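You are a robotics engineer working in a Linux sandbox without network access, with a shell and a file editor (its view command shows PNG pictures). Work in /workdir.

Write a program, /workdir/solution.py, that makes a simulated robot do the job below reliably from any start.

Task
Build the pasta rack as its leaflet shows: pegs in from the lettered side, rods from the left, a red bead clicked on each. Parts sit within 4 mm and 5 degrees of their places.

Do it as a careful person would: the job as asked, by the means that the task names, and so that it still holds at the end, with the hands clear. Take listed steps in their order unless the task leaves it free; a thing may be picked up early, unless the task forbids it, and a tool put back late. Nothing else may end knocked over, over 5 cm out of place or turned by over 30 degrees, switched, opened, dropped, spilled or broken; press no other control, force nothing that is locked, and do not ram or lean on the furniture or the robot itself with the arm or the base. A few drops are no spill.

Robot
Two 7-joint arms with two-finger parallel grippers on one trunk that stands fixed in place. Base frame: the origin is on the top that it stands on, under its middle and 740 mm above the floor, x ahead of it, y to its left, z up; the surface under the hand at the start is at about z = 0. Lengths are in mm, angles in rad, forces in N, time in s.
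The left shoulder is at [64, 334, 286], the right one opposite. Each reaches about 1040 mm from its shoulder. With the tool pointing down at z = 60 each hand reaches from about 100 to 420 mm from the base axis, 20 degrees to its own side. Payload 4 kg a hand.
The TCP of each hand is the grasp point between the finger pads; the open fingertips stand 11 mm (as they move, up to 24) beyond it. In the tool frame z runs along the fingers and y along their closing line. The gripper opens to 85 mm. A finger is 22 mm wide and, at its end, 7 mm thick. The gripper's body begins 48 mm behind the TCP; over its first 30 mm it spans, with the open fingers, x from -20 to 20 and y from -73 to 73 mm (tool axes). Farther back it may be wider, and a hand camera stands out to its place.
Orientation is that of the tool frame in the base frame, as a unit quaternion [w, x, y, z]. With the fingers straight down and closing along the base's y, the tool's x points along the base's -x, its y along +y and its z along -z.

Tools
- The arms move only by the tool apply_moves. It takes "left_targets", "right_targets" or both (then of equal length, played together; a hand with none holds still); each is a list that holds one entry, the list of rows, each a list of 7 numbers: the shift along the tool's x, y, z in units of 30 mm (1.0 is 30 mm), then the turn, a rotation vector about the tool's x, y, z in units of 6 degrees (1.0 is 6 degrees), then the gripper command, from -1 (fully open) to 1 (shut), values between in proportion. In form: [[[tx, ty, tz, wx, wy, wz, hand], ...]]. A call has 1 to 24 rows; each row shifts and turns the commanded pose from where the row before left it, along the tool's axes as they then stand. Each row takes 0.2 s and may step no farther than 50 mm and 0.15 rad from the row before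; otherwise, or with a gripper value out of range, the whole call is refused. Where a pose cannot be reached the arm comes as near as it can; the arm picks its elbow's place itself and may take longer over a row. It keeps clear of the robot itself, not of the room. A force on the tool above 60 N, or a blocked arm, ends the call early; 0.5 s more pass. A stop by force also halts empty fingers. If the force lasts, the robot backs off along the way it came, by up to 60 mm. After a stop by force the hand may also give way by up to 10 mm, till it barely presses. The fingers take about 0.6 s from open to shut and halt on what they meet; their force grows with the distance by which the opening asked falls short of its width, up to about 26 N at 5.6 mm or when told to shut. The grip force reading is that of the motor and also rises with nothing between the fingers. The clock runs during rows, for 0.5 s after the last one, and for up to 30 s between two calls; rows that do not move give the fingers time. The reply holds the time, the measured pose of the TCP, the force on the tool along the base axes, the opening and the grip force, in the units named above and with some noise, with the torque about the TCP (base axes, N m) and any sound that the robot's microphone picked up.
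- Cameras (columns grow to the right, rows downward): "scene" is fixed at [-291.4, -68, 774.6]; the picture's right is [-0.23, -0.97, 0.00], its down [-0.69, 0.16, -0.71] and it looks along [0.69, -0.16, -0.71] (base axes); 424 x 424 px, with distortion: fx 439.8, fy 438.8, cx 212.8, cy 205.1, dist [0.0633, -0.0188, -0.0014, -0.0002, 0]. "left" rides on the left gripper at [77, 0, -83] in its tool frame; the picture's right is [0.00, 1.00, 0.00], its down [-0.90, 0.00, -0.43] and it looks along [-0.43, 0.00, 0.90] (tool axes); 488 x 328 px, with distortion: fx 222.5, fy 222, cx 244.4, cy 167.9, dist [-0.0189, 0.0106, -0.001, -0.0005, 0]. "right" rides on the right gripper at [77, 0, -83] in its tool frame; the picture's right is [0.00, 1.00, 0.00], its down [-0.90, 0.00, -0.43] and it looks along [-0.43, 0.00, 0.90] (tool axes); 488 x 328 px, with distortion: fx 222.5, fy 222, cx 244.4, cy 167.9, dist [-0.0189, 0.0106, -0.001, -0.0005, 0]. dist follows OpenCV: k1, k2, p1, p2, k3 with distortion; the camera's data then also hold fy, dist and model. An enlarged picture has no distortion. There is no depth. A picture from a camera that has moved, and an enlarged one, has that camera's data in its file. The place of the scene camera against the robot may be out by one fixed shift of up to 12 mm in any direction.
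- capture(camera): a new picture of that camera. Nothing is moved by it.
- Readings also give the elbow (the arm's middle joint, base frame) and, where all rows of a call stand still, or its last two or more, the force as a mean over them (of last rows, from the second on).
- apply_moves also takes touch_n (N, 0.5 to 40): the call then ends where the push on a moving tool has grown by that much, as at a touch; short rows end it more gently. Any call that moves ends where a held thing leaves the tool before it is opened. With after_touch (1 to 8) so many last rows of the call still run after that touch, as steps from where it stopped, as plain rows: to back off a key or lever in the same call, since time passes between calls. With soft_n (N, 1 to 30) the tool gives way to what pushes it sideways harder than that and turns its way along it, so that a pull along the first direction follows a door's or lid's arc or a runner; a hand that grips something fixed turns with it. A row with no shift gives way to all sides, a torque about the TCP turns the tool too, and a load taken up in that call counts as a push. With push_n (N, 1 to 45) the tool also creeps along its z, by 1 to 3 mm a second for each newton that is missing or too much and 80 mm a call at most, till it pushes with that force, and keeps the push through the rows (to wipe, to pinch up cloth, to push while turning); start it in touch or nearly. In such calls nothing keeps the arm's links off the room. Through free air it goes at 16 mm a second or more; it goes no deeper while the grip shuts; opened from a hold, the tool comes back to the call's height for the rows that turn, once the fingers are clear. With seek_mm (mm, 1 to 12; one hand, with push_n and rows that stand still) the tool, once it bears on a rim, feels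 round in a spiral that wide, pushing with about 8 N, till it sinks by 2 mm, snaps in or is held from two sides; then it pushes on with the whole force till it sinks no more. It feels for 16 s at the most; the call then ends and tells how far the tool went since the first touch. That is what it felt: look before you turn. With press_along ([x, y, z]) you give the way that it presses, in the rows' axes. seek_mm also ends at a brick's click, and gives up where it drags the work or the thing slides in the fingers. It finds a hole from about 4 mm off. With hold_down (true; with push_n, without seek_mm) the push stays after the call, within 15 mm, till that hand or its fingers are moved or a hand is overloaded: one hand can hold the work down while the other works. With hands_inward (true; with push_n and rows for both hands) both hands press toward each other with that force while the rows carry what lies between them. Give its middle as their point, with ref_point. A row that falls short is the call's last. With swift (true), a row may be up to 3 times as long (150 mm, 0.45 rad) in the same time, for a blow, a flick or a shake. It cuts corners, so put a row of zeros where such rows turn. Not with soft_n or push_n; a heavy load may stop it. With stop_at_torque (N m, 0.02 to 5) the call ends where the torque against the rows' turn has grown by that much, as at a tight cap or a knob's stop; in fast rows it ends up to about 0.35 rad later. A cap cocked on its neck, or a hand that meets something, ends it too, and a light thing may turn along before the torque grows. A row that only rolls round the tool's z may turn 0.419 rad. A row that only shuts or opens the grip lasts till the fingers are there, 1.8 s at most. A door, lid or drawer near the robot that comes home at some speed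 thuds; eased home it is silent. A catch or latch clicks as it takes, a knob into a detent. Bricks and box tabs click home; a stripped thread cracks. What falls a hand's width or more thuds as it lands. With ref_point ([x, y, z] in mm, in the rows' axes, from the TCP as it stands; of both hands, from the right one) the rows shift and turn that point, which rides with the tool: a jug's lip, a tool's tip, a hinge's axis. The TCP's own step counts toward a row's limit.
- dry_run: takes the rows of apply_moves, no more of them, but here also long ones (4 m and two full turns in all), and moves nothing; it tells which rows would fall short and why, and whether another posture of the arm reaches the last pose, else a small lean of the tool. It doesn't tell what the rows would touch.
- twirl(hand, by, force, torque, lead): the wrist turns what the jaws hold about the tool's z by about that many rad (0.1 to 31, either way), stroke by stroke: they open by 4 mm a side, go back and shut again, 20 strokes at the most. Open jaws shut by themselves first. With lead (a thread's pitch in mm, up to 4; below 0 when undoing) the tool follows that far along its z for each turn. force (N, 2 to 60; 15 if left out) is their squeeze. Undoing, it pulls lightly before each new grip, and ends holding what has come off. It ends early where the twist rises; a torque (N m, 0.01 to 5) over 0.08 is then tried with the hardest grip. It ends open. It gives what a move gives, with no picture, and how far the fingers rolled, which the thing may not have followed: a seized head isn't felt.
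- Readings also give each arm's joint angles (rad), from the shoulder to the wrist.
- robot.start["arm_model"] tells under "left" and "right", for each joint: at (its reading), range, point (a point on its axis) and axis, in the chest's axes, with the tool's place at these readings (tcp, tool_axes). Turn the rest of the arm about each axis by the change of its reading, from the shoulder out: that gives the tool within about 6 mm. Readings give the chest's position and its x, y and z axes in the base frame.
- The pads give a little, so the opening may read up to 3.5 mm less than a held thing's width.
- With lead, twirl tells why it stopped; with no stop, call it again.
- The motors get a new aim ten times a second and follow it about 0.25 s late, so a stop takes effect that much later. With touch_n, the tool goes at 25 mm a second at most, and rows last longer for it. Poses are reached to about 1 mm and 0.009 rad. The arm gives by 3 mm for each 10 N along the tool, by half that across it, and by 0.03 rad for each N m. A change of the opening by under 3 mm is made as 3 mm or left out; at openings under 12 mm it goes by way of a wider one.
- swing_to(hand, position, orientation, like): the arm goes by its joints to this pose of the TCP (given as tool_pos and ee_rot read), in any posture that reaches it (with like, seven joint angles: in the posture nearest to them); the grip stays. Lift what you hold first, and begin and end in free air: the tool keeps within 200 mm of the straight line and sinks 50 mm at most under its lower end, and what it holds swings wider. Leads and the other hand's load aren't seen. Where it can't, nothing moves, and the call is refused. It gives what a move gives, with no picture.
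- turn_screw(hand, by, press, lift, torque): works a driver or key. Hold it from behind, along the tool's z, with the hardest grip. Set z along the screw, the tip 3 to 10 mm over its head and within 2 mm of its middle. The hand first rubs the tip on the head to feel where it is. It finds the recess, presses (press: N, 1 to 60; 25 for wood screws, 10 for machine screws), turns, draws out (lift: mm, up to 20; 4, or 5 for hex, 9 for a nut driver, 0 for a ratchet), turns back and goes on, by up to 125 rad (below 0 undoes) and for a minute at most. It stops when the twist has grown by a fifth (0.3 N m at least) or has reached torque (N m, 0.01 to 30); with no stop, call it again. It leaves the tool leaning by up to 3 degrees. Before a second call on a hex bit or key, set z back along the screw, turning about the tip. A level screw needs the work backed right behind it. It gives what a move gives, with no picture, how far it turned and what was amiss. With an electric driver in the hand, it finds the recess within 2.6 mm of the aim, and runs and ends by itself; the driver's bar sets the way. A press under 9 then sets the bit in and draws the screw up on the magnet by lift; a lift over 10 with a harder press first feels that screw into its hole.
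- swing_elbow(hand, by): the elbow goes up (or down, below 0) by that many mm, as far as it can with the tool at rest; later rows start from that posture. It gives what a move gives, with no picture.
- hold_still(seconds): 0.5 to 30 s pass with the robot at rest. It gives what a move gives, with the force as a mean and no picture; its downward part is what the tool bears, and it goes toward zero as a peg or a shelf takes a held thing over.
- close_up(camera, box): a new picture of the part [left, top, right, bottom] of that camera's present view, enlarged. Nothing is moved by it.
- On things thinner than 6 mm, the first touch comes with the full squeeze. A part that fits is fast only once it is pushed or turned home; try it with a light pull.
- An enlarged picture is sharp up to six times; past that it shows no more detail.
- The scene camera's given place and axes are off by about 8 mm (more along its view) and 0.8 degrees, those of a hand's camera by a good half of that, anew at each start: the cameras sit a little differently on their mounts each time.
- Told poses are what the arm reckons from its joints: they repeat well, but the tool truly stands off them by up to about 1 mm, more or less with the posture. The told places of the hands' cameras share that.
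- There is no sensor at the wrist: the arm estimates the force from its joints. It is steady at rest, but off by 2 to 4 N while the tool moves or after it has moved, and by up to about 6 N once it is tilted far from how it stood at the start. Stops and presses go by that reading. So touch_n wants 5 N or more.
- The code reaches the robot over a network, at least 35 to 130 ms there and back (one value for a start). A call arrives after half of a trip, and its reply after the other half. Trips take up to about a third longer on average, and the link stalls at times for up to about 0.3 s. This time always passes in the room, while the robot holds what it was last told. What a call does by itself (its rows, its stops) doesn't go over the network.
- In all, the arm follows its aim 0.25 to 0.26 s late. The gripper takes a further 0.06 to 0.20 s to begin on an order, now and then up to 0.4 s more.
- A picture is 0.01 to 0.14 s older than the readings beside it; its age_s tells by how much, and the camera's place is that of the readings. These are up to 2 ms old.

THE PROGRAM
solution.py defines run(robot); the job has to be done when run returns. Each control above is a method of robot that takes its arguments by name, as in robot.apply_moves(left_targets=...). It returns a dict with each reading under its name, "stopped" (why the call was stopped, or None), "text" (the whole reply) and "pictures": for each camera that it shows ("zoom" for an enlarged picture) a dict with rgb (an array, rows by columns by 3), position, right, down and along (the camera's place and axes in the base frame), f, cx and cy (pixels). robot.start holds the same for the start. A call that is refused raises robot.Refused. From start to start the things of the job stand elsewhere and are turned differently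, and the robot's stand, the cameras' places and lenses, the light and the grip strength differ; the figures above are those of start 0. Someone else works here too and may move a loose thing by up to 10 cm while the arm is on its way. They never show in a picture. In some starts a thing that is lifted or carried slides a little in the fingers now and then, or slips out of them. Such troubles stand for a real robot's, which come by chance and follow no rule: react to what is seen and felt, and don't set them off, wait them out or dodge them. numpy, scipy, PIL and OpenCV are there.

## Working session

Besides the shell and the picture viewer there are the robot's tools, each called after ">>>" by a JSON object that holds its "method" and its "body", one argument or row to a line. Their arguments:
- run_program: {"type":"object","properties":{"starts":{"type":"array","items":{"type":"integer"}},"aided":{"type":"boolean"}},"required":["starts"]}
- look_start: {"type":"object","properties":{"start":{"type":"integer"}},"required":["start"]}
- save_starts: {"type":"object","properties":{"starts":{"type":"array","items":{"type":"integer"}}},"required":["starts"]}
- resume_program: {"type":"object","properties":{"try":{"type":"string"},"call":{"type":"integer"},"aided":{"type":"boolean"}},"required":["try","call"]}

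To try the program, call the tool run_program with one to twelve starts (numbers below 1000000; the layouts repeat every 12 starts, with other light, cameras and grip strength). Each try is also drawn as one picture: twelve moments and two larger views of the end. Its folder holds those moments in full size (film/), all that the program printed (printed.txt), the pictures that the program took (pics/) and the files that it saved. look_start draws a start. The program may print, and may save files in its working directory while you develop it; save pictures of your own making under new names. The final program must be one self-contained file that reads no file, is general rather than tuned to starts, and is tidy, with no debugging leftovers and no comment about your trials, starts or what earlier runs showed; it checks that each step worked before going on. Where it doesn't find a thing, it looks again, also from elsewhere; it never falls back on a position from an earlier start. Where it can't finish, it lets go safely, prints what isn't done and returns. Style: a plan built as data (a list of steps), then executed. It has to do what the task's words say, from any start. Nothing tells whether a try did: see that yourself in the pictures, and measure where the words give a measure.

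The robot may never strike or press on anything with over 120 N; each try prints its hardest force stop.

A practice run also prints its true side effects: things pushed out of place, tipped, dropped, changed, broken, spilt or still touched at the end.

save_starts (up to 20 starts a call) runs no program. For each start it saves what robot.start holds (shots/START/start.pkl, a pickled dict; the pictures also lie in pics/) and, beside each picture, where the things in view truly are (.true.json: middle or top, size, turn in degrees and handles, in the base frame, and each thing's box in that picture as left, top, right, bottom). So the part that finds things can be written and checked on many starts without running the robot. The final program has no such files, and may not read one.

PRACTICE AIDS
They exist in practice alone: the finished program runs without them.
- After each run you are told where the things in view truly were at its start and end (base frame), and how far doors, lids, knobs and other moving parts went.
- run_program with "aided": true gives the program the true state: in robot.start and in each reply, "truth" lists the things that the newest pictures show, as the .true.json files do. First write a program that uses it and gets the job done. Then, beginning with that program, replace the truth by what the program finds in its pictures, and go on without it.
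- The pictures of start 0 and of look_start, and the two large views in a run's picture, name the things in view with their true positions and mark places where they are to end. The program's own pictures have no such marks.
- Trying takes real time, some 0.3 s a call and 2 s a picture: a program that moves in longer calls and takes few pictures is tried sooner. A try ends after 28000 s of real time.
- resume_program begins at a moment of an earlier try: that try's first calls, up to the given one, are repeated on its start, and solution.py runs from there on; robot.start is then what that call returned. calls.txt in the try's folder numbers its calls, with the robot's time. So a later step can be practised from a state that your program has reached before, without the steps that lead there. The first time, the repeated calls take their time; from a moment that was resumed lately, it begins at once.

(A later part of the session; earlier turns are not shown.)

```bash
cd /workdir; cat src/f_plan.py
```

```text
# ------------------------------------------------------------------ the plan

Step = namedtuple("Step", "name kind action seat way depth mates", defaults=(None, None, None, ()))
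ROD_FIRST, ROD_LEAD = 122.0, 62.0


def leaflet_steps():
    """The steps in the leaflet's order.

    Each gives a part's seat in the foot's frame, its way in (in its own frame), how far that goes,
    and the parts that it goes onto. A rod is threaded halfway, and fed home with a new grip.
    """
    sides, bars = (("left", -SOCKET_X), ("right", SOCKET_X)), ("left cross bar", "right cross bar")
    bar_z = SOCKET_FLOOR + POST_LENGTH - BAR_SINK
    rod_z, face = bar_z + BAR_HOLE_Z, SOCKET_X + BAR_SIDE
    steps = [Step(side + " post", "post", "sink", shift(x, 0, SOCKET_FLOOR), -Z, SOCKET_TOP - SOCKET_FLOOR, ("foot",)) for side, x in sides]
    steps += [Step(side + " peg", "peg", "thread", facing((x, -SOCKET_SIDE, PEG_Z), Y, Z), Z, PEG_SHANK, ("foot",)) for side, x in sides]
    steps += [Step(side + " cross bar", "bar", "sink", shift(x, 0, bar_z), -Z, BAR_SINK, (side + " post",)) for side, x in sides]
    for n, y in enumerate(BAR_HOLES, 1):
        home = facing((-face, y, rod_z), X, Z)
        steps += [Step("rod %d" % n, "rod", "thread", home @ shift(z=ROD_FIRST - ROD_SHAFT), Z, ROD_FIRST, bars[:1]),
                  Step("rod %d" % n, "rod", "feed", home, Z, ROD_SHAFT - 2 * SOCKET_X, bars[1:])]
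    steps += [Step("bead %d" % n, "bead", "click", facing((ROD_SHAFT - face - BEAD_SINK, y, rod_z), X, Z), -Z, BEAD_SINK, ("rod %d" % n,))
              for n, y in enumerate(BAR_HOLES, 1)]
    return steps


FITTINGS = leaflet_steps()
PLAN = [Step("look at the table", None, "survey"), Step("foot", "foot", "stand"), *FITTINGS, Step("last look", None, "check")]


# ------------------------------------------------------------------ grasps

Grasp = namedtuple("Grasp", "G width opening tilt cost")
Grip = namedtuple("Grip", "closing width depth points")

GRIPS = {"foot": [Grip(X, 42, 16, [(x, 0, 39) for x in (-SOCKET_X, SOCKET_X)])],
         "post": [Grip(closing, width, 12, [(0, 0, z) for z in (100, 75, 130, 165, 45, 195)]) for closing, width in ((Y, 30), (X, 18))],
         "bar": [Grip(X, 28, 14, [(0, y, 30) for y in (0, -12, 12)]), Grip(Z, 43, 12, [(0, y, 21.5) for y in (-45, 45)])],
         "peg": [Grip(Y, 16, 6, [(0, 0, -14)])],
         "rod": [Grip(Y, 10, 9, [(0, 0, z) for z in (124, 165, 22, 240)])],
         "bead": [Grip(Y, 22, 9, [(0, 0, 12)])]}
SYMMETRY = {"foot": 1, "post": 2, "bar": 2, "peg": 18, "rod": 18, "bead": 18}
RESTING = {"foot": pose(), "post": facing((0, 0, 9), X, Z), "bar": pose(), "bead": pose(),
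           "peg": facing((0, 0, 8), X, Z), "rod": facing((0, 0, 10), X, Z)}
TILTS = (0, 15, -15, 27, -27, 38, -38, 47, -47, 55, -55)
BEST_TILT = {"post": 45, "peg": 30, "bar": 15, "rod": 55, "bead": 0}
GAPE, HEAD_ROOM, ROD_DIP = 12.0, 1.5, 1.06
STANDOFF = {"post": 12.0, "peg": 8.0, "bar": 12.0, "rod": 9.0, "bead": 30.0}
LANDMARKS = {"post": [(0, 0, -30)], "bar": [(0, -105, BAR_HEIGHT), (0, 105, BAR_HEIGHT)], "bead": [(0, 0, -28)],
             "peg": [(0, 0, PEG_SHANK + 8), (0, 0, PEG_SHANK - 10), (0, -35, 8), (0, 35, 8)],
             "rod": [(0, -20, ROD_SHAFT + 8), (0, 0, ROD_SHAFT), (0, 20, ROD_SHAFT + 8)]}


def alike(kind, T):
    """The poses in which a part is just as it is in T."""
    return [T @ turn(Z, 360 * k / SYMMETRY[kind]) for k in range(SYMMETRY[kind])]


def can_roll(kind, T):
    return SYMMETRY[kind] > 2 and abs(T[2, 2]) < 0.5


def squared(kind, T):
    """T, or for a round part that lies on its side the like pose whose x points up."""
    return facing(T[:3, 3], T[:3, 2], Z) if can_roll(kind, T) else T


def leaning(point, down, toward, tilt, camera, depth, width):
    """The tool's pose with its fingers leaning from down to toward and pinching the point.

    Their lowest corner lies depth beyond the point; camera tells on which side that is.
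    """
    sine, cosine, sign = np.sin(np.radians(abs(tilt))), np.cos(np.radians(tilt)), np.sign(tilt) or 1
    z, x = cosine * down + sign * sine * toward, cosine * toward - sign * sine * down
    behind = depth * sine / cosine
    ahead = min(depth * cosine / max(sine, 1e-6), 22 / cosine - behind)
    corner = np.array(point, float) + depth * down - sign * (ahead - behind) / 2 * toward
    return facing(corner + sign * 11 * x - tip_reach(width) * z, z, camera * x)


def grasps(kind, T, roll=0):
    """The ways to take a part that rests at T, with the tool's pose in the part's squared frame, rolled about its z."""
    T, middle, found = squared(kind, T), Thing(kind, pose()).middle, []
    up = np.round(T[2, :3])
    for closing, width, depth, points in GRIPS[kind]:
        if closing @ up != 0:
            continue
        balls, boxes = hand_balls(width + GAPE), placed_boxes(SHAPES[kind], pose())
        lowest = 2 + (width / 2 + GAPE / 2 + 5) * np.sin(np.radians(abs(roll)))
        for point, tilt, camera in itertools.product(points, TILTS, (1, -1)):
            G = leaning(point, -up, np.cross(up, closing), tilt, camera, min(depth, carry(T, point)[2] - lowest), width)
            if point[2] < 0:
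                G = moved(G, -max(carry(G, balls[:, :3])[balls[:, 3] < 4, 2].max() + 3.8 + HEAD_ROOM, 0) * Z)
            if min(box_gaps(box, carry(G, balls[:, :3]), balls[:, 3]).min() for box in boxes) > 1:
                cost = np.linalg.norm((point - middle) * (1 - up ** 2)) / 100 + abs(roll) / 8
                found.append(Grasp(turn(Z, roll) @ G, width, width + GAPE, abs(tilt), cost))
    return found


def shy(kind, T, grasp):
    """A grasp that needs less room beside the part: it opens less, and takes a flat-sided part by its upper half."""
    rise = 0 if SHAPES[kind].rounds else 7
    return grasp._replace(G=moved(grasp.G, rise * np.round(T[2, :3])), opening=grasp.width + GAPE * 2 / 3, cost=grasp.cost + 1.5)


def tippings(kind, T):
    """Grasps that lean so that a part can be set down a quarter turn on, each with a pose in which it then rests."""
    up, (middle, half), found = np.round(squared(kind, T)[2, :3]), SHAPES[kind].boxes[0], []
    for (closing, width, depth, _), side, camera in itertools.product(GRIPS[kind], (1, -1), (1, -1)):
        if closing @ up == 0:
            down = side * np.cross(up, closing)
            z, rest = unit(down - up), inv(facing((0, 0, 0), -down, closing))
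            beyond = min(depth, (half[closing == 0].min() - 1.5) * np.sqrt(2) - 11)
            G = facing(middle + (beyond - tip_reach(width)) * z, z, camera * np.cross(closing, z))
            found += [(Grasp(G, width, width + GAPE, 45, 0), rest)] * np.allclose(rest, squared(kind, rest))
    return found


def lift(thing):
    """The way up from the table for a thing; it slants outward where the trunk overhangs that."""
    balls = filling_balls((thing, thing.T))
    overhung = ball_gaps(balls[:, :3] * (1, 1, 0), balls[:, 3], TRUNK[:6] * (1, 1, 0, 1)).min() < 8
    return 70 * Z + 25 * overhung * unit(thing.middle * (1, 1, 0))


def tool_path(step, seat, G):
    """The tool's poses from before the entry to the seat, and back off the seated part."""
    before = seat @ pose(-step.way * (step.depth + STANDOFF[step.kind] + 20))
    return [before @ G, seat @ G, seat @ G @ shift(z=-45)]


class Planner:
    """Chooses hands, grasps and places for the rig."""

    def __init__(self, rig):
        self.rig = rig

    def in_sight(self, hand, kind, grasp):
        """Whether the hand's camera sees what it must while it fits a part held like that."""
        load = (Thing(kind, pose()), inv(grasp.G)) if kind == "post" else None
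        shows = self.rig.would_see(hand, carry(inv(grasp.G), LANDMARKS[kind]), grasp.width, load)
        return shows.any() if kind == "bar" else shows.all()

    def fittings(self, step, target, rest, things):
        """Likely ways to fit a part that rests like that: (cost, hand, grasp, seat), best first."""
        found, seats = [], alike(step.kind, target)
        for hand in HANDS:
            if step.kind == "bead" and not self.pressing(other(hand), target @ shift(z=BEAD_SINK - ROD_SHAFT - ROD_HEAD), things):
                continue
            spaces = {}
            for grasp in grasps(step.kind, rest):
                if not self.in_sight(hand, step.kind, grasp):
                    continue
                paths = np.array([tool_path(step, seat, grasp.G) for seat in seats])
                stretch = self.rig.arms[hand].stretch(paths).max(1)
                good = np.nonzero((stretch < 1) & (paths[:, 0, 2, 2] < 0.3))[0]
                if len(good):
                    if grasp.width not in spaces:
                        spaces[grasp.width] = self.rig.space(hand, grasp.width + GAPE / 2, things=things)
                    room = spaces[grasp.width].tool_clearance(paths[good].reshape(-1, 4, 4)).reshape(-1, 3).min(1)
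                    cost = stretch[good] + np.maximum(8 - room, 0) / 8 + abs(grasp.tilt - BEST_TILT[step.kind]) / 25
                    cost += grasp.cost / 2 + (1 + paths[good, 0, 2, 2]) / 2
                    found += [(c, hand, grasp, seats[k]) for c, k, r in zip(cost, good, room) if r > 0.5]
        return sorted(found, key=lambda entry: entry[0])

    def fit_way(self, step, hand, grasp, seat, things, rack, partner=NO_BALLS):
        load = (Thing(step.kind, seat), inv(grasp.G))
        path = tool_path(step, seat, grasp.G)
        way = self.rig.way(hand, path[:2], self.rig.space(hand, grasp.width, load, things, rack, partner))
        bare = self.rig.space(hand, grasp.width + GAPE / 2, things=things, partner=partner)
        return way and self.rig.way(hand, path[1:], bare, way.trail[-1:]) and way

    def pick_way(self, hand, thing, T, grasp, things):
        """The way down to a thing that lies at T and up again with it."""
        at = T @ grasp.G
        space = self.rig.space(hand, grasp.opening, things=[t for t in things if t is not thing], partner=self.rig.fixed(hand))
        if self.rig.arms[hand].stretch(at) < 1 and space.tool_clearance([at])[0] > 0:
            for back in (-at[:3, 2] * 55 + 25 * Z, 70 * Z):
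                way = self.rig.way(hand, [moved(at, back), at, moved(at, lift(Thing(thing.kind, T)))], space)
                if way:
                    return way
        return None

    def lies(self, thing):
        square = squared(thing.kind, thing.T)
        return [T for T in alike(thing.kind, square) if T[2, :3] @ square[2, :3] > 0.999]

    def direct(self, step, target, thing, things, rack, tries=4):
        """The best way to take the thing from where it lies straight to its seat: (cost, pick, its pose, grasp), or None."""
        things, found, picks = [t for t in things if t is not thing], [], {}
        options = [(cost + self.rig.arms[hand].stretch(T @ grasp.G), hand, grasp, seat, k, T)
                   for cost, hand, grasp, seat in self.fittings(step, target, thing.T, things)
                   for k, T in enumerate(self.lies(thing))]
        failed = set()
        for cost, hand, grasp, seat, k, T in sorted(options, key=lambda option: option[0]):
            if (hand, id(grasp), id(seat)) in failed:
                continue
            if (hand, id(grasp), k) not in picks:
                picks[hand, id(grasp), k] = self.pick_way(hand, thing, T, grasp, things)
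            pick = picks[hand, id(grasp), k]
            way = pick and self.fit_way(step, hand, grasp, seat, things, rack, self.rig.fixed(hand))
            if way:
                spun = inv(target) @ seat
                found.append((cost + (pick.cost + way.cost) / 2, pick, T @ inv(spun), grasp._replace(G=spun @ grasp.G)))
            elif pick:
                failed.add((hand, id(grasp), id(seat)))
            if len(found) == tries:
                break
        return min(found, key=lambda entry: entry[0], default=None)

    def feeding(self, rod, target, things):
        """The way to grip a half threaded rod near its tip and feed it home, with the grasp; or None."""
        rig, ways = self.rig, []
        things = [t for t in things if t is not rod]
        for hand, tilt, roll in itertools.product(HANDS, (42, 35, 27), (0, 12, -12)):
            grasp = Grasp(turn(Z, roll) @ leaning((0, 0, ROD_SHAFT - ROD_LEAD), -X, Z, tilt, 1, 9, 10), 10, 10 + GAPE, tilt, 0)
            at, home = rod.T @ grasp.G, target @ grasp.G
            space = rig.space(hand, grasp.opening, things=things, partner=rig.fixed(hand))
            way = rig.way(hand, [moved(at, 55 * Z), at, home, moved(home, 55 * Z)], space)
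            ways += [(way.cost + abs(roll) / 12 + (42 - tilt) / 15, way, grasp)] if way else []
        return min(ways, key=lambda entry: entry[0])[1:] if ways else None

    def pressing(self, hand, end, things, avoid=NO_BALLS):
        """The way for shut fingertips to press on a round end, along the z of its pose; or None."""
        rig = self.rig
        things = [t for t in things if t.kind != "rod" or np.linalg.norm(carry(t.T, -ROD_HEAD * Z) - end[:3, 3]) > 20]
        space = rig.space(hand, 0, things=things, partner=np.vstack([rig.fixed(hand), avoid]))
        leans = [(lean, roll) for lean in (0, 25, -25, 40, -40, 55, -55) for roll in range(0, 360, 20)]
        poses = np.array([end @ turn(Z, roll) @ shift(z=-3.8) @ turn(Y, lean) @ shift(7.5 * np.sign(lean), 0, 3.5 - tip_reach(0))
                          for lean, roll in leans])
        stretch = np.maximum(*(rig.arms[hand].stretch(pose(-way * end[:3, 2]) @ poses) for way in (0, 40)))
        costs, ways = stretch + np.abs(leans)[:, 0] / 80 + (1 + poses[:, 2, 2]) / 2, []
        for k in np.argsort(costs):
            back = moved(poses[k], -35 * end[:3, 2])
            if stretch[k] < 1 and rig.would_see(hand, carry(inv(back) @ end, [(0, 0, 0), (0, 0, 15)]), 0).all():
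                way = rig.way(hand, [back, moved(poses[k], -3 * end[:3, 2])], space)
                ways += [way._replace(poses=[back, poses[k]], cost=way.cost + 2 * costs[k])] if way else []
            if len(ways) == 4:
                break
        return min(ways, key=lambda way: way.cost, default=None)

    def dragging(self, rack, T):
        """The way to grip a post low down and slide the rack till its foot stands at T: (way, post, grasp), or None."""
        rig, change, found = self.rig, T @ inv(rack[0].T), []
        others = [thing for thing in rig.things if thing not in rack]
        then = others + [Thing(part.kind, change @ part.T) for part in rack]
        for post, hand in itertools.product((part for part in rack if part.kind == "post"), HANDS):
            for grasp, spin in itertools.product(grasps("post", pose()), alike("post", pose())):
                grasp = grasp._replace(G=spin @ grasp.G)
                at, to = post.T @ grasp.G, change @ post.T @ grasp.G
                if grasp.G[2, 3] > 120 or rig.arms[hand].stretch(np.array([at, to])).max() > 1:
                    continue
                changes = np.array([glide(at, to, share) @ inv(at) for share in np.linspace(0, 1, 8)])
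                gaps = np.min([self.gaps(part, changes @ part.T, others) for part in rack if part.kind in ("foot", "bar")], 0)
                if gaps.min() < min(gaps[0] - 3, 5):
                    continue
                way = first = rig.way(hand, [at @ shift(z=-55), at], rig.space(hand, grasp.opening))
                for poses, things in (([at, to], others), ([to, to @ shift(z=-55)], then)):
                    way = way and rig.way(hand, poses, rig.space(hand, grasp.opening, things=things), way.trail[-1:])
                found += [(first.cost + way.cost + grasp.G[2, 3] / 100 - grasp.width / 12, first, post, grasp)] if way else []
        return min(found, key=lambda entry: entry[0])[1:] if found else None

    def picks(self, thing, things, count=6, choices=None):
        """For each hand, some of the plainest ways to pick a thing up: (cost, way, pose, grasp)."""
        found, rolls = [], (0, 12, -12) if can_roll(thing.kind, thing.T) else (0,)
        if not choices:
            choices = [grasp for roll in rolls for grasp in grasps(thing.kind, thing.T, roll)]
            choices += [grasp._replace(G=shift(y=y) @ grasp.G, cost=abs(y) / 15) for grasp in choices
                        if thing.kind == "bar" and grasp.cost < 0.1 for y in (-45, 45, -70, 70)]
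            choices += [shy(thing.kind, thing.T, grasp) for grasp in choices if grasp.tilt < 30 and thing.kind != "foot"]
        for hand in HANDS:
            options = [(self.rig.arms[hand].stretch(T @ grasp.G) + grasp.tilt / 40 + grasp.cost, T, grasp)
                       for grasp in choices for T in self.lies(thing)[::3]]
            ways = ((cost, self.pick_way(hand, thing, T, grasp, things), T, grasp)
                    for cost, T, grasp in sorted(options, key=lambda option: option[0]))
            found += itertools.islice(((cost + way.cost / 2, way, T, grasp) for cost, way, T, grasp in ways if way), count)
        return sorted(found, key=lambda entry: entry[0])

    def gaps(self, thing, poses, things):
        """How far the thing, at each pose, would be from the things, the robot's stands and the table's edges."""
        balls = filling_balls((thing, pose()))
        centres, radii = balls[:, :3] @ poses[:, :3, :3].transpose(0, 2, 1) + poses[:, None, :3, 3], balls[:, 3]
        gaps = [box_gaps(box, centres, radii) for box in boxes_of(t for t in things if t is not thing)]
        gaps += [np.linalg.norm(centres[..., :2] - ball[:2], axis=-1) - ball[3] - radii - 15
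                 for ball in (*TRUNK[:6], *(arm.column[0] for arm in self.rig.arms.values()))]
        gaps += [offset - centres @ normal - radii - 25 for normal, offset in self.rig.walls + self.rig.edges]
        return np.min(gaps, axis=0).min(1)

    def put_way(self, hand, thing, T, grasp, things):
        """The way to set a thing down at T, or just above that if the fingertips would touch the table first."""
        at, others, balls = T @ grasp.G, [t for t in things if t is not thing], hand_balls(grasp.opening)
        at, partner = moved(at, np.clip((balls[:, 3] - carry(at, balls[:, :3])[:, 2]).max(), 0, 4) * Z), self.rig.fixed(hand)
        way = self.rig.way(hand, [moved(at, 70 * Z), at], self.rig.space(hand, grasp.opening, things=others, partner=partner))
        laden = self.rig.space(hand, grasp.width, (thing, inv(grasp.G)), others, partner=partner)
        return way if way and laden.clearance(way.trail[:1])[0] > 0 else None

    def spots(self, thing, T, keep_clear):
        """Free places on the table for a thing that rests as it does at T, and a cost for each."""
        if thing.kind == "rod":
            T = turn(unit(np.cross(Z, T[:3, 2])), ROD_DIP + np.degrees(np.arcsin(T[2, 2]))) @ T
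        rest = moved(T, -np.r_[Thing(thing.kind, T).middle[:2], Thing(thing.kind, T).bottom])
        poses = np.array([on_table(x, y, yaw) @ rest for x in range(60, 760, 45) for y in range(-720, 721, 45)
                          for yaw in range(0, 360, 30)])
        gaps = self.gaps(thing, poses, self.rig.things + keep_clear)
        return poses[gaps > 25], np.maximum(70 - gaps[gaps > 25], 0) / 45

    def detour(self, thing, keep_clear, finals=None, suits=lambda T: True, picks=None, rest=None):
        """A way to set the thing down where it suits: (pick, its pose, grasp, new pose), or None.

        finals lists the (hand, grasp) by which it should be easy to take from there; rest tells how it is to lie, if not as now.
        """
        options = []
        for cost, pick, T, grasp in picks or self.picks(thing, self.rig.things):
            poses, costs = self.spots(thing, T if rest is None else rest, keep_clear)
            stretch = self.rig.arms[pick.hand].stretch(poses @ grasp.G)
            onward = np.min([self.rig.arms[hand].stretch(poses @ final.G) for hand, final in finals], 0) if finals else 0 * stretch
            costs = cost + costs + 2 * stretch + 2 * onward + np.linalg.norm(poses[:, :3, 3] - T[:3, 3], axis=1) / 500
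            costs += 0.3 * (1 - (poses[:, :3, :3] * T[:3, :3]).sum((1, 2)) / 3) + self.rig.random.random(len(poses)) * 0.3
            good = np.nonzero((stretch < 1) & (onward < 1))[0]
            options += [(costs[k], pick, T, grasp, poses[k]) for k in good[np.argsort(costs[good])[:25]]]
        for cost, pick, T, grasp, spot in sorted(options, key=lambda option: option[0])[:80]:
            if self.put_way(pick.hand, thing, spot, grasp, self.rig.things) and suits(spot):
                return pick, T, grasp, spot
        return None

    def staging(self, step, target, thing, things, rack, keep_clear, picks=None, rest=None):
        """A detour after which the thing can go straight to its seat, among the things that will be there then."""
        others = [t for t in things if t is not thing]
        fittings = self.fittings(step, target, thing.T if rest is None else rest, others)
        finals = list({id(grasp): (hand, grasp) for _, hand, grasp, _ in fittings}.values())
        return finals and self.detour(thing, keep_clear, finals, lambda T: self.direct(step, target, Thing(thing.kind, T), others, rack, 1),
                                      picks, rest)


# ------------------------------------------------------------------ choosing where to build

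def site(foot, margin=0):
    """The room on the table that the foot and the work on its pegs need."""
    shape = Shape().bulk((0, 0, 30), (300 + 2 * margin, 130 + 2 * margin, 60))
    for x in (-SOCKET_X, SOCKET_X):
        shape.bulk((x, -95, 30), (50 + 2 * margin, 70 + 2 * margin, 60))
    return Thing("site", foot, shape)


def rack_before(step, foot):
    """The rack as it should stand on a foot at that pose when a step begins."""
    earlier = itertools.takewhile(lambda s: s is not step, FITTINGS)
    return {"foot": Thing("foot", foot), **{s.name: Thing(s.kind, foot @ s.seat) for s in earlier}}


class Rehearsal:
    """Plays the job through in thought, to find a place for the foot at which all steps can be done."""

    def __init__(self, planner, foot):
        self.planner, self.rig, self.foot = planner, planner.rig, foot
        self.fixed = [thing for thing in self.rig.things if thing.kind in ("leaflet", "rest")]
        self.parts = [thing for thing in self.rig.things if thing is not foot and thing not in self.fixed]

    def stage(self, step, T, parts):
        """The things on the table and the rack's parts when a step begins, with those of the loose parts that are still left."""
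        rack = rack_before(step, T)
        later = {s.kind for s in FITTINGS if s.name not in rack}
        return self.fixed + list(rack.values()) + [part for part in parts if part.kind in later], list(rack.values())

    def uncovered(self, T):
        return [part for part in self.parts if overlap(part, site(T)) < -10]

    def feasible(self, step, T):
        """Whether the step can be done at all with the foot at T."""
        target, (things, rack) = T @ step.seat, self.stage(step, T, [])
        if step.action == "feed":
            return bool(self.planner.feeding(rack[-1], target, things))
        return any(self.planner.fit_way(step, hand, grasp, seat, things, rack)
                   for _, hand, grasp, seat in self.planner.fittings(step, target, RESTING[step.kind], things)[:60])

    def effort(self, T):
        """A cost for doing the job with the foot at T, which counts the parts that must be moved or regripped."""
        total, spare = 0, self.uncovered(T)
        for kind in STANDOFF:
            steps = [step for step in FITTINGS if step.kind == kind and step.action != "feed"]
            for step, part in itertools.zip_longest(steps, [part for part in spare if part.kind == kind]):
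                found = part and self.planner.direct(step, T @ step.seat, part, *self.stage(step, T, spare), 1)
                total += min(found[0], 7) if found else 10
        return total

    def ways_to_move(self, T, picks):
        things, rack = self.stage(FITTINGS[0], T, self.uncovered(T))
        return [(cost + put.cost / 2, pick, lie, grasp) for cost, pick, lie, grasp in picks
                for put in [self.planner.put_way(pick.hand, rack[0], T, grasp, things)] if put]

    def clearing(self, T):
        """The next part that is in the way of a rack at T, or would be shut in by it, with a detour for it; or None."""
        spare = self.uncovered(T)
        for part in self.parts:
            step = [step for step in FITTINGS if step.kind == part.kind and step.action != "feed"][-1]
            things, rack = self.stage(step, T, spare)
            looming = self.fixed + rack + [Thing(t.kind, moved(t.T, 25 * Z)) for t in rack if t.kind == "bar"]
            if part not in spare or not self.planner.picks(part, looming, 1):
                detour = self.planner.staging(step, T @ step.seat, part, things, rack, [site(T, 50)]) or self.planner.detour(part, [site(T, 80)])
                if detour:
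                    return part, detour
        return None

    def places(self):
        """Free places for the foot, first those across the robot's front that cover few parts and turn their left to the rods."""
        poses = np.array([on_table(x, y, yaw) for x in range(180, 520, 30) for y in range(-330, 331, 30) for yaw in range(0, 360, 10)
                          if abs(np.cos(np.radians(yaw))) < 0.8])
        stays = self.fixed + [part for part in self.parts if part.kind == "rod"]
        poses = poses[self.planner.gaps(site(pose()), poses, stays) > 20]
        rods = np.mean([part.middle for part in self.parts if part.kind == "rod"], 0)
        costs = 6 * poses[:, 0, 0] ** 2 + ((poses[:, :2, 3] - (340, 0)) ** 2 / (120 ** 2, 220 ** 2)).sum(1)
        costs += np.linalg.norm(poses[:, :3, 3] - 300 * poses[:, :3, 0] - rods, axis=1) / 300
        for part in self.parts:
            points = (np.linalg.inv(poses)[:, None] @ np.insert(carry(part.T, corners(part.shape)), 3, 1, 1)[..., None])[..., :2, 0]
            costs += 0.5 * ((points.min(1) < (160, 75)) & (points.max(1) > (-160, -110))).all(1)
        while np.isfinite(costs.min()):
            T = poses[costs.argmin()]
            costs[costs.argmin()] = np.inf
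            costs += 1.5 * np.exp(-((poses[:, :2, 3] - T[:2, 3]) ** 2).sum(1) / 50 ** 2 - ((poses[:, :2, 0] - T[:2, 0]) ** 2).sum(1) / 0.25 ** 2)
            yield T

    def best_place(self):
        """Where the foot should stand; the steps must stay feasible if it creeps a little from there."""
        picks, found, hardest = self.planner.picks(self.foot, self.fixed, 12), [], list(FITTINGS[::-1])
        for count, T in enumerate(itertools.chain([self.foot.T], itertools.islice(self.places(), 400))):
            if len(found) >= 5 or found and count > 80:
                break
            if count and not self.ways_to_move(T, picks):
                continue
            for creep in ((0, 0, 0), (8, 8, 1.5), (-8, -8, -1.5)):
                failed = next((k for k, step in enumerate(hardest) if not self.feasible(step, T @ on_table(*creep))), None)
                if failed is not None:
                    hardest.insert(0, hardest.pop(failed))
                    break
            if failed is None or any(creep):
                found.append((self.effort(T) + (T[1, 3] / 130) ** 2 + 6 * (count > 0) + 20 * (failed is not None), T))
            note("site", (count, untwist(T)[[0, 1, 5]].round(), hardest[0].name if failed is not None else "", creep, found[-1][0] if found and found[-1][1] is T else None, len(self.parts) - len(self.uncovered(T))))
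        return min(found, key=lambda entry: entry[0])[1] if found else None
```

```bash
cd /workdir; cat src/h_work.py; cat src/e_rig.py
```

```text
# ------------------------------------------------------------------ handling the parts

ON_TABLE = (4, 4, 0, 0, 0, 3)
IN_HAND, SLID, SWUNG = (1.2, 0.5, 1.2, 0.5, 0.5, 0.5), (12, 0.5, 12, 0.5, 1, 0.5), (2, 0.5, 2, 0.5, 10, 0.5)
CREPT, GUIDED = (10, 0.5, 10, 0.5, 4, 0.5), (1, 0.5, 12, 0.5, 0.5, 0)
SWINGS = [side * angle for angle in (3, 7, 12, 20, 30, 42, 55, 70, 90) for side in (-1, 1)]
RING = [(0, 0)] + [tuple(radius * circle(1)[k, :2]) for radius, every in ((7, 4), (15, 2)) for k in range(0, 20, every)]
Search = namedtuple("Search", "leeway shifts")
ACROSS = Search((15, 15, 0, 0, 0, 5), [(x, y, 0, 0, 0, 0) for x, y in RING])
ASKEW = Search((0, 0, 15, 6, 0, 0), [(0, 0, z, yaw, 0, 0) for yaw in (0, -4, 4, -8, 8) for z in (0, -7, 7, -15, 15)])


class Worker:
    """Takes, measures, sets down and fits parts."""

    def __init__(self, rig):
        self.rig, self.planner = rig, Planner(rig)
        self.pinch, self.grasped, self.taken, self.in_hand, self.alarms = {}, {}, {}, None, []

    def screens(self, view, thing):
        """What may stand between a camera and a thing."""
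        held = {entry[0]: (hand, entry[1]) for hand, entry in self.rig.load.items() if entry}
        screens = []
        for t in self.rig.things:
            T = self.rig.sighted(held[t][0]) @ held[t][1] if t in held else t.T
            if t is not thing and np.linalg.norm(T[:3, 3] - thing.T[:3, 3]) < 450 and t.kind in SHAPES:
                screens.append((t.shape, lambda T=T: view.of(T), 1.5 if t in held else -0.3))
        return screens

    def measure(self, view, thing, leeway=ON_TABLE, seat=None, pivot=np.zeros(3), search=ACROSS):
        """Refines where a thing is from a picture, and tells whether it was seen there; None if too little of it could show.

        A thing on the table slides about; one with a seat sways about a point of that.
        """
        anchor, pivot = (thing.T, pose(thing.middle)) if seat is None else (seat, seat @ pose(pivot))
        start, screens = untwist(inv(pivot) @ thing.T @ inv(anchor) @ pivot), self.screens(view, thing)

        def sights(loose):
            return [Sight(view, thing.shape, lambda: view.of(loose.T), screens)]

        guesses = [(0, Loose(anchor, leeway, pivot, start))]
        shown = len(sights(guesses[0][1])[0].outline()[0])
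        if shown < 20:
            note("hidden", (thing.kind, shown))
            return None
        if shown > 60 or thing.kind in ("peg", "bead") or search is ASKEW:
            guesses += [(0.08, Loose(anchor, np.maximum(leeway, search.leeway), pivot, start + by)) for by in search.shifts]
        loose, result = best_fit(sights, guesses, 0.8)
        note("measure", thing.kind, sights(loose)[0], loose, result)
        seen = result.good and (result.support > 0.78 or thing.kind != "bead" or seat is not None)
        if seen:
            thing.T = loose.T
        return bool(seen)

    def measure_held(self, hand, close_view=None, guided=False):
        """Refines how the hand holds its load, and tells whether that has kept still.

        It may have slid or swung between the pads; if a hole guides it, it can only have slid lengthwise.
        """
        rig, pinch, H = self.rig, self.pinch[hand], self.grasped[hand]
        thing = rig.load[hand][0]
        thing.T = rig.sighted(hand) @ rig.load[hand][1]
        views = [close_view] if close_view else []

        def sights(loose):
            return [Sight(view, thing.shape, lambda view=view: view.of_held(loose.T), self.screens(view, thing)) for view in views]

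        if views:
            loose, result = best_fit(sights, [(0, Loose(H, IN_HAND, pinch))])
        if not views or result.weakest < 0.7 or loose.strain > 1:
            views.append(rig.look(hand, carry(thing.T, corners(thing.shape))))
            guesses = [(0, Loose(H, IN_HAND, pinch))]
            if sum(len(sight.outline()[0]) for sight in sights(guesses[0][1])) < 15:
                return True
            if guided:
                guesses += [(0.07, Loose(H, GUIDED, pose(pinch[:3, 3], H[:3, :3]), (0, 0, z, 0, 0, 0))) for z in (0, -6, 6, -12, 12)]
            else:
                guesses += [(0.07, Loose(H, SLID, pinch, (x, 0, z, 0, 0, 0))) for x, z in RING]
                guesses += [(0.07, Loose(H, SWUNG, pinch, (0, 0, 0, 0, angle, 0))) for angle in SWINGS]
            loose, result = best_fit(sights, guesses, 0.94)
            if not thing.shape.rounds and (np.abs(loose.d) > IN_HAND)[::2].any():
                loose.leeway = np.maximum(loose.leeway, CREPT)
                result = fit(sights(loose), [loose], (1.5, 1, 0.7))
        note("held", thing.kind, sights(loose)[-1], loose, result)
        if not result.good:
            raise Trouble("the %s can't be made out in the fingers" % thing.kind)
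        rig.load[hand] = thing, loose.T
        if loose.leeway.max() > 9:
            self.grasped[hand] = loose.T
        return loose.leeway.max() < 9 and loose.strain < 2

    def mind_ground(self, hand, place, radius=130):
        """Looks for anything unknown on the table round a place, and marks it as an obstacle."""
        rig, view = self.rig, self.rig.look(hand)
        points = np.array([(*(place[:2] + step), 8) for step in itertools.product(np.arange(-radius, radius, 4), repeat=2)])
        points = points[np.all([points @ normal < offset - 25 for normal, offset in rig.edges], 0)]
        seen, held = carry(inv(view.camera), points), {entry[0]: rig.sighted(h) @ entry[1] for h, entry in rig.load.items() if entry}
        boxes = [box for t in rig.things for box in placed_boxes(t.shape, held.get(t, t.T), 25 if t.kind == "leaflet" else 9)]
        uv = view.pixels(seen)
        odd = view.inside(uv, 5) & (sample(off_colour(view.rgb), uv)[:, 0] > 0.7) & (sample(view.rgb, uv) @ (1.0, 0, -1.0) > 22)
        eye = view.camera[:3, 3]
        odd = points[odd & ~view.hides(seen, 4) & ~behind_boxes(eye, eye + (points - eye) * eye[2] / (eye[2] - 8), boxes)]
        for alarm in self.alarms:
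            odd = odd[~behind_boxes(alarm.T[:3, 3] + 1e5 * Z, odd, boxes_of([alarm]))]
        note("ground", (len(odd), odd.mean(0).round() if len(odd) else ""))
        if len(odd) > 12:
            shape = Shape()
            for cell in np.unique(np.round(odd[:, :2] / 30) * 30, axis=0):
                shape.bulk((*cell, 22), (40, 40, 44))
            self.alarms.append(Thing("unknown", pose(), shape))
            rig.things.append(self.alarms[-1])
            raise Trouble("something unknown lies in the hand's way")

    def close(self, hand, thing, grasp):
        """Shuts the fingers on a thing, which centres it between them."""
        held = inv(self.rig.sighted(hand)) @ thing.T
        pinch = shift(z=tip_reach(grasp.width) - 9)
        off = untwist(inv(pinch) @ held @ grasp.G @ pinch)
        held = pinch @ twist(off * (1, 0, 1, 0, 1, 0)) @ inv(pinch) @ inv(grasp.G)
        opening = self.rig.grip(hand, 0)
        note("grip", self.rig, hand)
        if abs(opening - grasp.width) > 4:
            raise Trouble("the fingers did not get hold of the %s" % thing.kind)
        self.rig.load[hand], self.pinch[hand], self.grasped[hand] = (thing, held), pinch, held

    def seize(self, thing, way, grasp):
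        """Goes to a thing, measures it once more and grips it; gives the tool's pose there."""
        rig, hand = self.rig, way.hand
        rig.grip(hand, grasp.opening)
        rig.travel(way)
        rig.call("hold_still", seconds=0.5)
        view = rig.look(hand, carry(thing.T, corners(thing.shape)))
        if not self.measure(view, thing):
            raise Trouble("the %s is not where it was" % thing.kind)
        self.mind_ground(hand, (thing.T @ grasp.G)[:3, 3])
        at = rig.trimmed(hand, thing.T @ grasp.G)
        back = unit(way.poses[0][:3, 3] - way.poses[1][:3, 3])
        rig.slide(hand, moved(at, 45 * back), step=20)
        if rig.slide(hand, at, step=5, touch_n=12):
            rig.slide(hand, moved(at, 60 * back))
            raise Trouble("the fingers met something on their way to the %s" % thing.kind)
        self.close(hand, thing, grasp)
        return at

    def take(self, thing, way, T, grasp):
        rig, hand = self.rig, way.hand
        thing.T, self.taken[hand], self.in_hand = T, (0, way, T, grasp), thing
        at = self.seize(thing, way, grasp)
        rig.slide(hand, moved(at, 12 * Z), step=6)
        rig.slide(hand, moved(at, lift(thing)), step=15)
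        note("lifted", rig, hand)
        self.measure_held(hand)

    def release(self, hand, opening, back):
        rig = self.rig
        thing, H = rig.load[hand]
        thing.T = rig.sighted(hand) @ H
        rig.grip(hand, opening)
        rig.load[hand] = None
        rig.slide(hand, moved(rig.aim[hand], back), step=12)

    def put(self, hand, spot, grasp):
        """Sets the hand's load down; if that has slid so far that the fingers would touch first, as it was taken."""
        rig = self.rig
        thing, H = rig.load[hand]
        way = (self.planner.put_way(hand, thing, spot, grasp._replace(G=inv(H)), rig.things)
               or self.planner.put_way(hand, thing, spot, grasp, rig.things))
        if not way:
            raise Trouble("no way to set the %s down" % thing.kind)
        rig.travel(way)
        self.mind_ground(hand, Thing(thing.kind, spot).middle, 180)
        if not rig.slide(hand, moved(way.poses[1], 8 * Z), step=5, touch_n=10):
            rig.slide(hand, moved(way.poses[1], -0.5 * Z), step=2, touch_n=8)
        note("put", rig, hand)
        self.release(hand, grasp.opening, 70 * Z)
        thing.T = spot
        if not self.measure(rig.look(hand, carry(thing.T, corners(thing.shape))), thing):
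            raise Trouble("the %s has not stayed where it was put" % thing.kind)
        self.in_hand = None

    def move(self, thing, detour):
        pick, T, grasp, spot = detour
        note("move", (thing.kind, pick.hand, grasp.tilt, thing.middle.round(), Thing(thing.kind, spot).middle.round()))
        self.take(thing, pick, T, grasp)
        self.put(pick.hand, spot, grasp)

    def withdraw(self, hand):
        """Takes a hand a little way out from among the things, by the clearest of a few straight moves."""
        rig, now = self.rig, self.rig.tool(hand)
        space = rig.space(hand, load=rig.load[hand], partner=rig.body(other(hand)))
        ways = [moved(now, 60 * unit(up * Z - back * now[:3, 2])) for up, back in ((1, 0), (1, 1), (0, 1))]
        room = [space.tool_clearance([glide(now, T, share) for share in (0.15, 0.3, 0.6, 1)]).clip(None, 20).sum() for T in ways]
        if space.tool_clearance([now])[0] < 20:
            rig.slide(hand, ways[np.argmax(room)], step=5, touch_n=15)


# ------------------------------------------------------------------ driving the robot

OPEN, LONGEST_HOP = 85.0, 0.9
Way = namedtuple("Way", "hand poses trail cost")


class Rig:
    """The robot's arms and cameras, and what is known of the things round them."""

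    def __init__(self, robot):
        self.robot, self.reading, self.heard = robot, robot.start, ""
        chest = pose(robot.start["chest position"], Rotation.from_matrix(np.array(robot.start["chest axes"]).T).as_matrix())
        self.arms = {hand: Arm(robot.start["arm_model"][hand], chest) for hand in HANDS}
        self.mounts = {hand: Loose(np.eye(4), (5, 5, 12, 0.6, 0.6, 0.6)) for hand in HANDS}
        self.lens = {hand: inv(self.tool(hand)) @ View(robot.start["pictures"][hand], None).told for hand in HANDS}
        for lens in self.lens.values():
            lens[1, 3] = 0.0
        self.aim = {hand: self.tool(hand) for hand in HANDS}
        self.bias = {hand: np.eye(4) for hand in HANDS}
        self.asked = {hand: OPEN for hand in HANDS}
        self.load = {hand: None for hand in HANDS}
        self.things, self.walls, self.edges, self.busy = [], [], [], set()
        self.random = np.random.default_rng(0)

    # readings

    def tool(self, hand):
        w, x, y, z = self.reading[hand + "_ee_rot"]
        return pose(self.reading[hand + "_tool_pos"], Rotation.from_quat([x, y, z, w]).as_matrix())

    def sighted(self, hand):
        """The tool's pose as its camera reckons it."""
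        return self.tool(hand) @ self.bias[hand]

    def joints(self, hand):
        return np.array(self.reading[hand + "_joint angles"])

    def opening(self, hand):
        return self.reading[hand + "_grip_width"]

    def force(self, hand):
        return np.array(self.reading[hand + "_wrist_force"])

    def call(self, name, **arguments):
        self.reading = getattr(self.robot, name)(**arguments)
        self.heard += "".join(line for line in self.reading["text"].splitlines() if line.startswith("heard"))
        return self.reading["stopped"]

    # room

    def body(self, hand, q=None):
        """The balls that fill an arm with its load, as it stands or in the given postures."""
        q = self.joints(hand)[None] if q is None else q
        borne = np.vstack([hand_balls(self.opening(hand)), filling_balls(self.load[hand])])
        centres, radii = self.arms[hand].balls(q, borne)
        return np.column_stack([centres.reshape(-1, 3), np.tile(radii, len(q))])

    def fixed(self, hand):
        """The other arm's balls, if it is busy and can't make room."""
        return self.body(other(hand)) if other(hand) in self.busy else NO_BALLS

    def space(self, hand, opening=None, load=None, things=None, mates=(), partner=NO_BALLS):
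        """The room for one arm among things; partner holds the other arm's balls, if it is to count."""
        held = [entry[0] for entry in (load, *self.load.values()) if entry]
        things = [thing for thing in (self.things if things is None else things) if thing not in held]
        boxes, touched = (boxes_of(thing for thing in things if (thing in mates) == wanted) for wanted in (False, True))
        column = self.arms[other(hand)].column
        others = [TRUNK, BEHIND_TRUNK, column, column[-1] + (0, 0, 45, -5), partner]
        opening = self.opening(hand) if opening is None else opening
        return Space(self.arms[hand], hand_balls(opening), filling_balls(load), boxes, touched, self.walls, np.vstack(others))

    def way(self, hand, poses, space, starts=None):
        """The best posture for straight moves through the poses, or None."""
        trail, cost = space.follow(poses, starts)
        if not len(trail):
            return None
        arm = self.arms[hand]
        elbow = arm.balls(trail[:, 0], np.zeros((0, 4)))[0][:, 6]
        cost = cost + (arm.shoulder[2] + arm.upper - elbow[:, 2]) / 300
        cost = cost + 0.3 * np.abs(trail[:, 0] - self.joints(hand)).max(1) + 0.1 * np.abs(trail[:, 0, [0, 2, 4]]).sum(1)
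        return Way(hand, poses, trail[cost.argmin()], cost.min())

    # moves

    def rows(self, hand, poses, step, count=None):
        rows, now = [], self.aim[hand]
        for target in poses:
            far, angle = apart(now, target)
            steps, start = count or int(max(far / step, angle / min(6, step / 4))) + 1, now
            for k in range(steps):
                new = glide(start, target, (k + 1) / steps)
                d = untwist(inv(now) @ new)
                rows.append(([float(v) for v in np.r_[d[:3] / 30, d[3:] / 6, 1 - 2 * self.asked[hand] / OPEN]], new))
                now = new
        return rows

    def play(self, rows, **options):
        """Plays each hand's rows together, and tells why they were stopped, if they were."""
        for k in range(0, len(next(iter(rows.values()))), 24):
            targets = {hand + "_targets": [[row for row, _ in part[k:k + 24]]] for hand, part in rows.items()}
            stopped = self.call("apply_moves", **targets, **options)
            for hand, part in rows.items():
                aim = part[k:k + 24][-1][1]
                astray = stopped or "push_n" in options or apart(aim, self.tool(hand))[0] > 15
                self.aim[hand] = self.tool(hand) if astray else aim
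            if stopped and "left the tool" in stopped:
                raise Trouble("a part slipped out of the fingers")
            if stopped:
                return stopped
        return None

    def slide(self, hand, *poses, step=30, **options):
        """Moves the tool straight through the poses."""
        return self.play({hand: self.rows(hand, poses, step)}, **options)

    def trimmed(self, hand, T):
        """The aim that brings the tool, as its camera reckons it, to T."""
        return T @ inv(self.bias[hand])

    def settle(self, hand, T, point):
        """Moves the tool to T, and shifts it till a point that rides on it is where T puts it."""
        aim = self.trimmed(hand, T)
        for _ in range(4):
            self.slide(hand, aim, step=6)
            error = carry(T, point) - carry(self.sighted(hand), point)
            if np.linalg.norm(error) < 0.55:
                break
            aim = moved(aim, np.clip(error, -3, 3) * 0.8)
        return self.aim[hand]

    def grip(self, hand, opening):
        self.asked[hand] = opening
        self.play({hand: self.rows(hand, [self.aim[hand]], 30)})
        return self.opening(hand)

    def swing(self, hand, T, q):
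        x, y, z, w = Rotation.from_matrix(T[:3, :3]).as_quat()
        stopped = self.call("swing_to", hand=hand, position=[float(v) for v in T[:3, 3]],
                            orientation=[float(v) for v in (w, x, y, z)], like=[float(v) for v in q])
        self.aim[hand] = self.tool(hand) if stopped else T
        return stopped

    def crowding(self, hand, q, balls):
        """How much an arm, in a posture, is in the way of the balls."""
        body = self.body(hand, q[None])
        gaps = ball_gaps(body[:, :3], body[:, 3], balls)
        return np.maximum(BERTH + 15 - gaps[2:], 0).max() + 10 * np.maximum(15 - gaps, 0).max()

    def travel(self, way, clear=NO_BALLS):
        """Takes an arm through free air to a way's first pose; the other arm makes room for it and for the balls given."""
        hand, partner, route = way.hand, other(way.hand), None
        if partner not in self.busy:
            route = self.space(hand, load=self.load[hand]).route(self.joints(hand), way.trail[0], self.random)
            swept = [np.linspace(a, b, int(np.abs(b - a).max() / 0.12) + 2) for a, b in zip(route or [], (route or [])[1:])]
            needed = np.vstack([self.body(hand, way.trail[::2]), clear])
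            self.park(partner, needed, self.body(hand, np.vstack(swept)) if swept else NO_BALLS)
        if not self.reach(hand, way.trail[0], way.poses[0], route):
            raise Trouble("no clear route for the %s arm" % hand)

    def park(self, hand, needed=None, wanted=NO_BALLS):
        """Puts an arm up, out of the way of the needed balls and, if it can be, of the wanted ones; unless it is so already."""
        arm, now = self.arms[hand], self.joints(hand)
        choices = np.array([(a, b * sign, 0 if sign > 0 else np.sign(now[2]) * 2.8, c, now[4] / 2, d, now[6])
                            for a in np.linspace(-2.8, 2.8, 15) for b in (-0.6, -0.3, 0.15, 0.5) for sign in (1, -1)
                            for c in (0.9, 1.5) for d in (1.2, -1.2)])
        space = self.space(hand, load=self.load[hand], partner=self.body(other(hand)))

        def cost(q):
            crowding = 0 if needed is None else self.crowding(hand, q, needed) + min(self.crowding(hand, q, wanted), 60)
            return crowding / 6 + np.abs(q - now).max() + 0.3 * np.abs(q - now).sum()

        if needed is None or cost(now) > 1:
            choices = choices[(space.clearance(choices) > 29) & (arm.tool(choices)[:, 2, 3] > 400)]
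            for q in sorted([*choices] + [now] * (needed is not None), key=cost)[:6]:
                if q is now or self.reach(hand, q, arm.tool(q[None])[0]):
                    return
            raise Trouble("no place to rest the %s arm" % hand)

    def reach(self, hand, q, end, route=None):
        """Brings an arm to a posture, by the given route if that is clear; tells whether it got there."""
        for margins in ((22, BERTH), (22, 20), (12, 8)):
            space = self.space(hand, load=self.load[hand], partner=self.body(other(hand)))
            route = space.route(self.joints(hand), q, self.random, margins, route)
            if route and self.follow(hand, route, end, space):
                return True
            route = None
        return False

    def follow(self, hand, route, end, space):
        """Swings along a route in hops, shorter ones where they are refused; tells whether the arm kept to it."""
        arm, now, longest = self.arms[hand], route[0], LONGEST_HOP
        for corner in route[1:]:
            while now is not corner:
                q = space.hop(now, corner, longest)
                try:
                    stopped = self.swing(hand, end if q is route[-1] else arm.tool(q[None])[0], q)
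                except self.robot.Refused:
                    note("refused", self, hand, q)
                    longest = min(np.abs(q - now).max() / 1.9, 0.25)
                    if longest < 0.03:
                        return False
                    continue
                if stopped:
                    raise Trouble("the %s arm was stopped on its way: %s" % (hand, stopped))
                if np.abs(self.joints(hand) - q).max() > 0.25: note("astray", self, hand, q)
                if np.abs(self.joints(hand) - q).max() > 0.5:
                    return False
                now, longest = q, min(1.3 * longest, LONGEST_HOP)
        return True

    # pictures

    def view(self, picture, hand):
        """The view for a picture just taken, by a hand's camera or else by the fixed one."""
        balls = [self.body(h)[:LIMB_BALLS if h == hand else None] for h in HANDS] + [TRUNK] + [arm.column for arm in self.arms.values()]
        if hand not in HANDS:
            return View(picture, Loose(pose(), np.zeros(6)), balls=np.vstack(balls))
        view = View(picture, self.mounts[hand], hand, self.lens[hand], self.opening(hand), np.vstack(balls))
        self.bias[hand] = shift(*(inv(self.tool(hand)) @ view.tool)[:3, 3])
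        return view

    def would_see(self, hand, points, opening, load=None):
        """Which points, given in the tool's frame, the hand's camera sees past its fingers and its load."""
        lens, whole = self.lens[hand] @ self.mounts[hand].T, View(self.robot.start["pictures"][hand], None)
        shows = whole.inside(whole.pixels(carry(inv(lens), points)), 15)
        boxes = finger_boxes(opening) + (placed_boxes(load[0].shape, load[1]) if load else [])
        return shows & ~behind_boxes(lens[:3, 3], points, boxes, 1.5)

    def look(self, hand, points=None, border=15):
        """A picture from a hand's camera, enlarged to the given points with a border in mm."""
        if points is not None:
            whole = View(self.robot.start["pictures"][hand], None)
            points = np.linspace(points, np.mean(points, 0), 6).reshape(-1, 3)
            seen = carry(inv(self.tool(hand) @ self.lens[hand] @ self.mounts[hand].T), points)
            uv = whole.pixels(seen)
            uv, pad = uv[uv[:, 0] > -1e3], border * whole.f[0] / max(np.median(seen[:, 2]), 50)
            if len(uv):
                size = np.array([whole.width, whole.height])
                low, high = np.clip(uv.min(0) - pad, 0, size), np.clip(uv.max(0) + pad, 0, size)
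                span = size * np.clip(((high - low) / size).max(), 0.2, 1)
                low = np.clip((low + high - span) / 2, 0, size - span)
                if span[0] < 0.9 * size[0]:
                    box = [int(v) for v in np.r_[low, low + span]]
                    return self.view(self.robot.close_up(camera=hand, box=box)["pictures"]["zoom"], hand)
        return self.view(self.robot.capture(camera=hand)["pictures"][hand], hand)

    def eye(self, hand):
        return carry(self.tool(hand), self.lens[hand][:3, 3])

    def in_view(self, hand, T, q, points, balls):
        """Whether the hand's camera would see all the points from the tool pose T, past the robot and the leaflet."""
        eye = carry(T, self.lens[hand][:3, 3])
        balls = [balls, TRUNK] + [arm.column for arm in self.arms.values()] + ([] if q is None else [self.body(hand, q[None])[:LIMB_BALLS]])
        hidden = behind_balls(eye, points, np.vstack(balls)) | behind_boxes(eye, points, boxes_of(t for t in self.things if t.kind == "leaflet"))
        return not hidden.any() and self.would_see(hand, carry(inv(T), points), self.opening(hand), self.load[hand]).all()

    def vantage(self, hand, points, distances, slopes=(45, 60, 75, 89), avoid=NO_BALLS, dislike=lambda axes, along: 0):
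        """The way to a pose from which the hand's camera sees the points, or None.

        dislike rates the camera's axes and its lines of sight, many at once; the arm keeps clear of the balls to avoid.
        """
        fixed, now, middle = self.fixed(hand), self.tool(hand), (points.min(0) + points.max(0)) / 2
        space = self.space(hand, load=self.load[hand], partner=np.vstack([fixed, avoid + (0, 0, 0, 10)]))
        eyes = [(turn(Z, bearing) @ turn(Y, 90 + slope), distance) for slope in slopes for distance in distances
                for bearing in range(0, 360, 30 if slope < 80 else 360)]
        aims = [(turn(Z, roll) @ turn(X, -14) @ turn(Y, aside) @ inv(self.lens[hand] @ self.mounts[hand].T), abs(aside) / 100)
                for roll in range(0, 360, 45) for aside in (0, -24, 24)]
        poses = np.array([pose(middle) @ T @ shift(z=-distance) for T, distance in eyes])[:, None] @ np.array([T for T, _ in aims])
        costs = np.add.outer([distance / min(distances) for _, distance in eyes], [cost for _, cost in aims])
        poses, stretch, ways = poses.reshape(-1, 4, 4), self.arms[hand].stretch(poses).ravel(), []
        costs = costs.ravel() + stretch + np.linalg.norm(poses[:, :3, 3] - now[:3, 3], axis=1) / 600
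        costs += (3 - (poses[:, :3, :3] * now[:3, :3]).sum((1, 2))) / 5 + dislike((poses @ self.lens[hand])[:, :3, :3], unit(
            middle - (poses @ self.lens[hand])[:, :3, 3]))
        usable = np.nonzero((stretch < 1) & (costs < 50))[0]
        usable = usable[space.tool_clearance(poses[usable]) > 20] if len(usable) else usable
        for k in usable[np.argsort(costs[usable])]:
            way = self.in_view(hand, poses[k], None, points, fixed) and self.way(hand, [poses[k]], space)
            if way and self.in_view(hand, poses[k], way.trail[0], points, fixed):
                ways.append(way._replace(cost=way.cost + 2 * costs[k]))
            if len(ways) == 6:
                break
        return min(ways, key=lambda way: way.cost, default=None)

    def watch(self, hand, points, distances, **options):
        """Brings the hand's camera to where it sees the points, and tells whether there is such a place."""
        way = self.vantage(hand, points, distances, **options)
        if not way:
            return False
        lines = np.linspace(points, carry(way.poses[0], self.lens[hand][:3, 3]), 8).reshape(-1, 3)
        self.travel(way, np.column_stack([lines, np.full(len(lines), 10)]))
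        self.call("hold_still", seconds=0.5)
        return True
```

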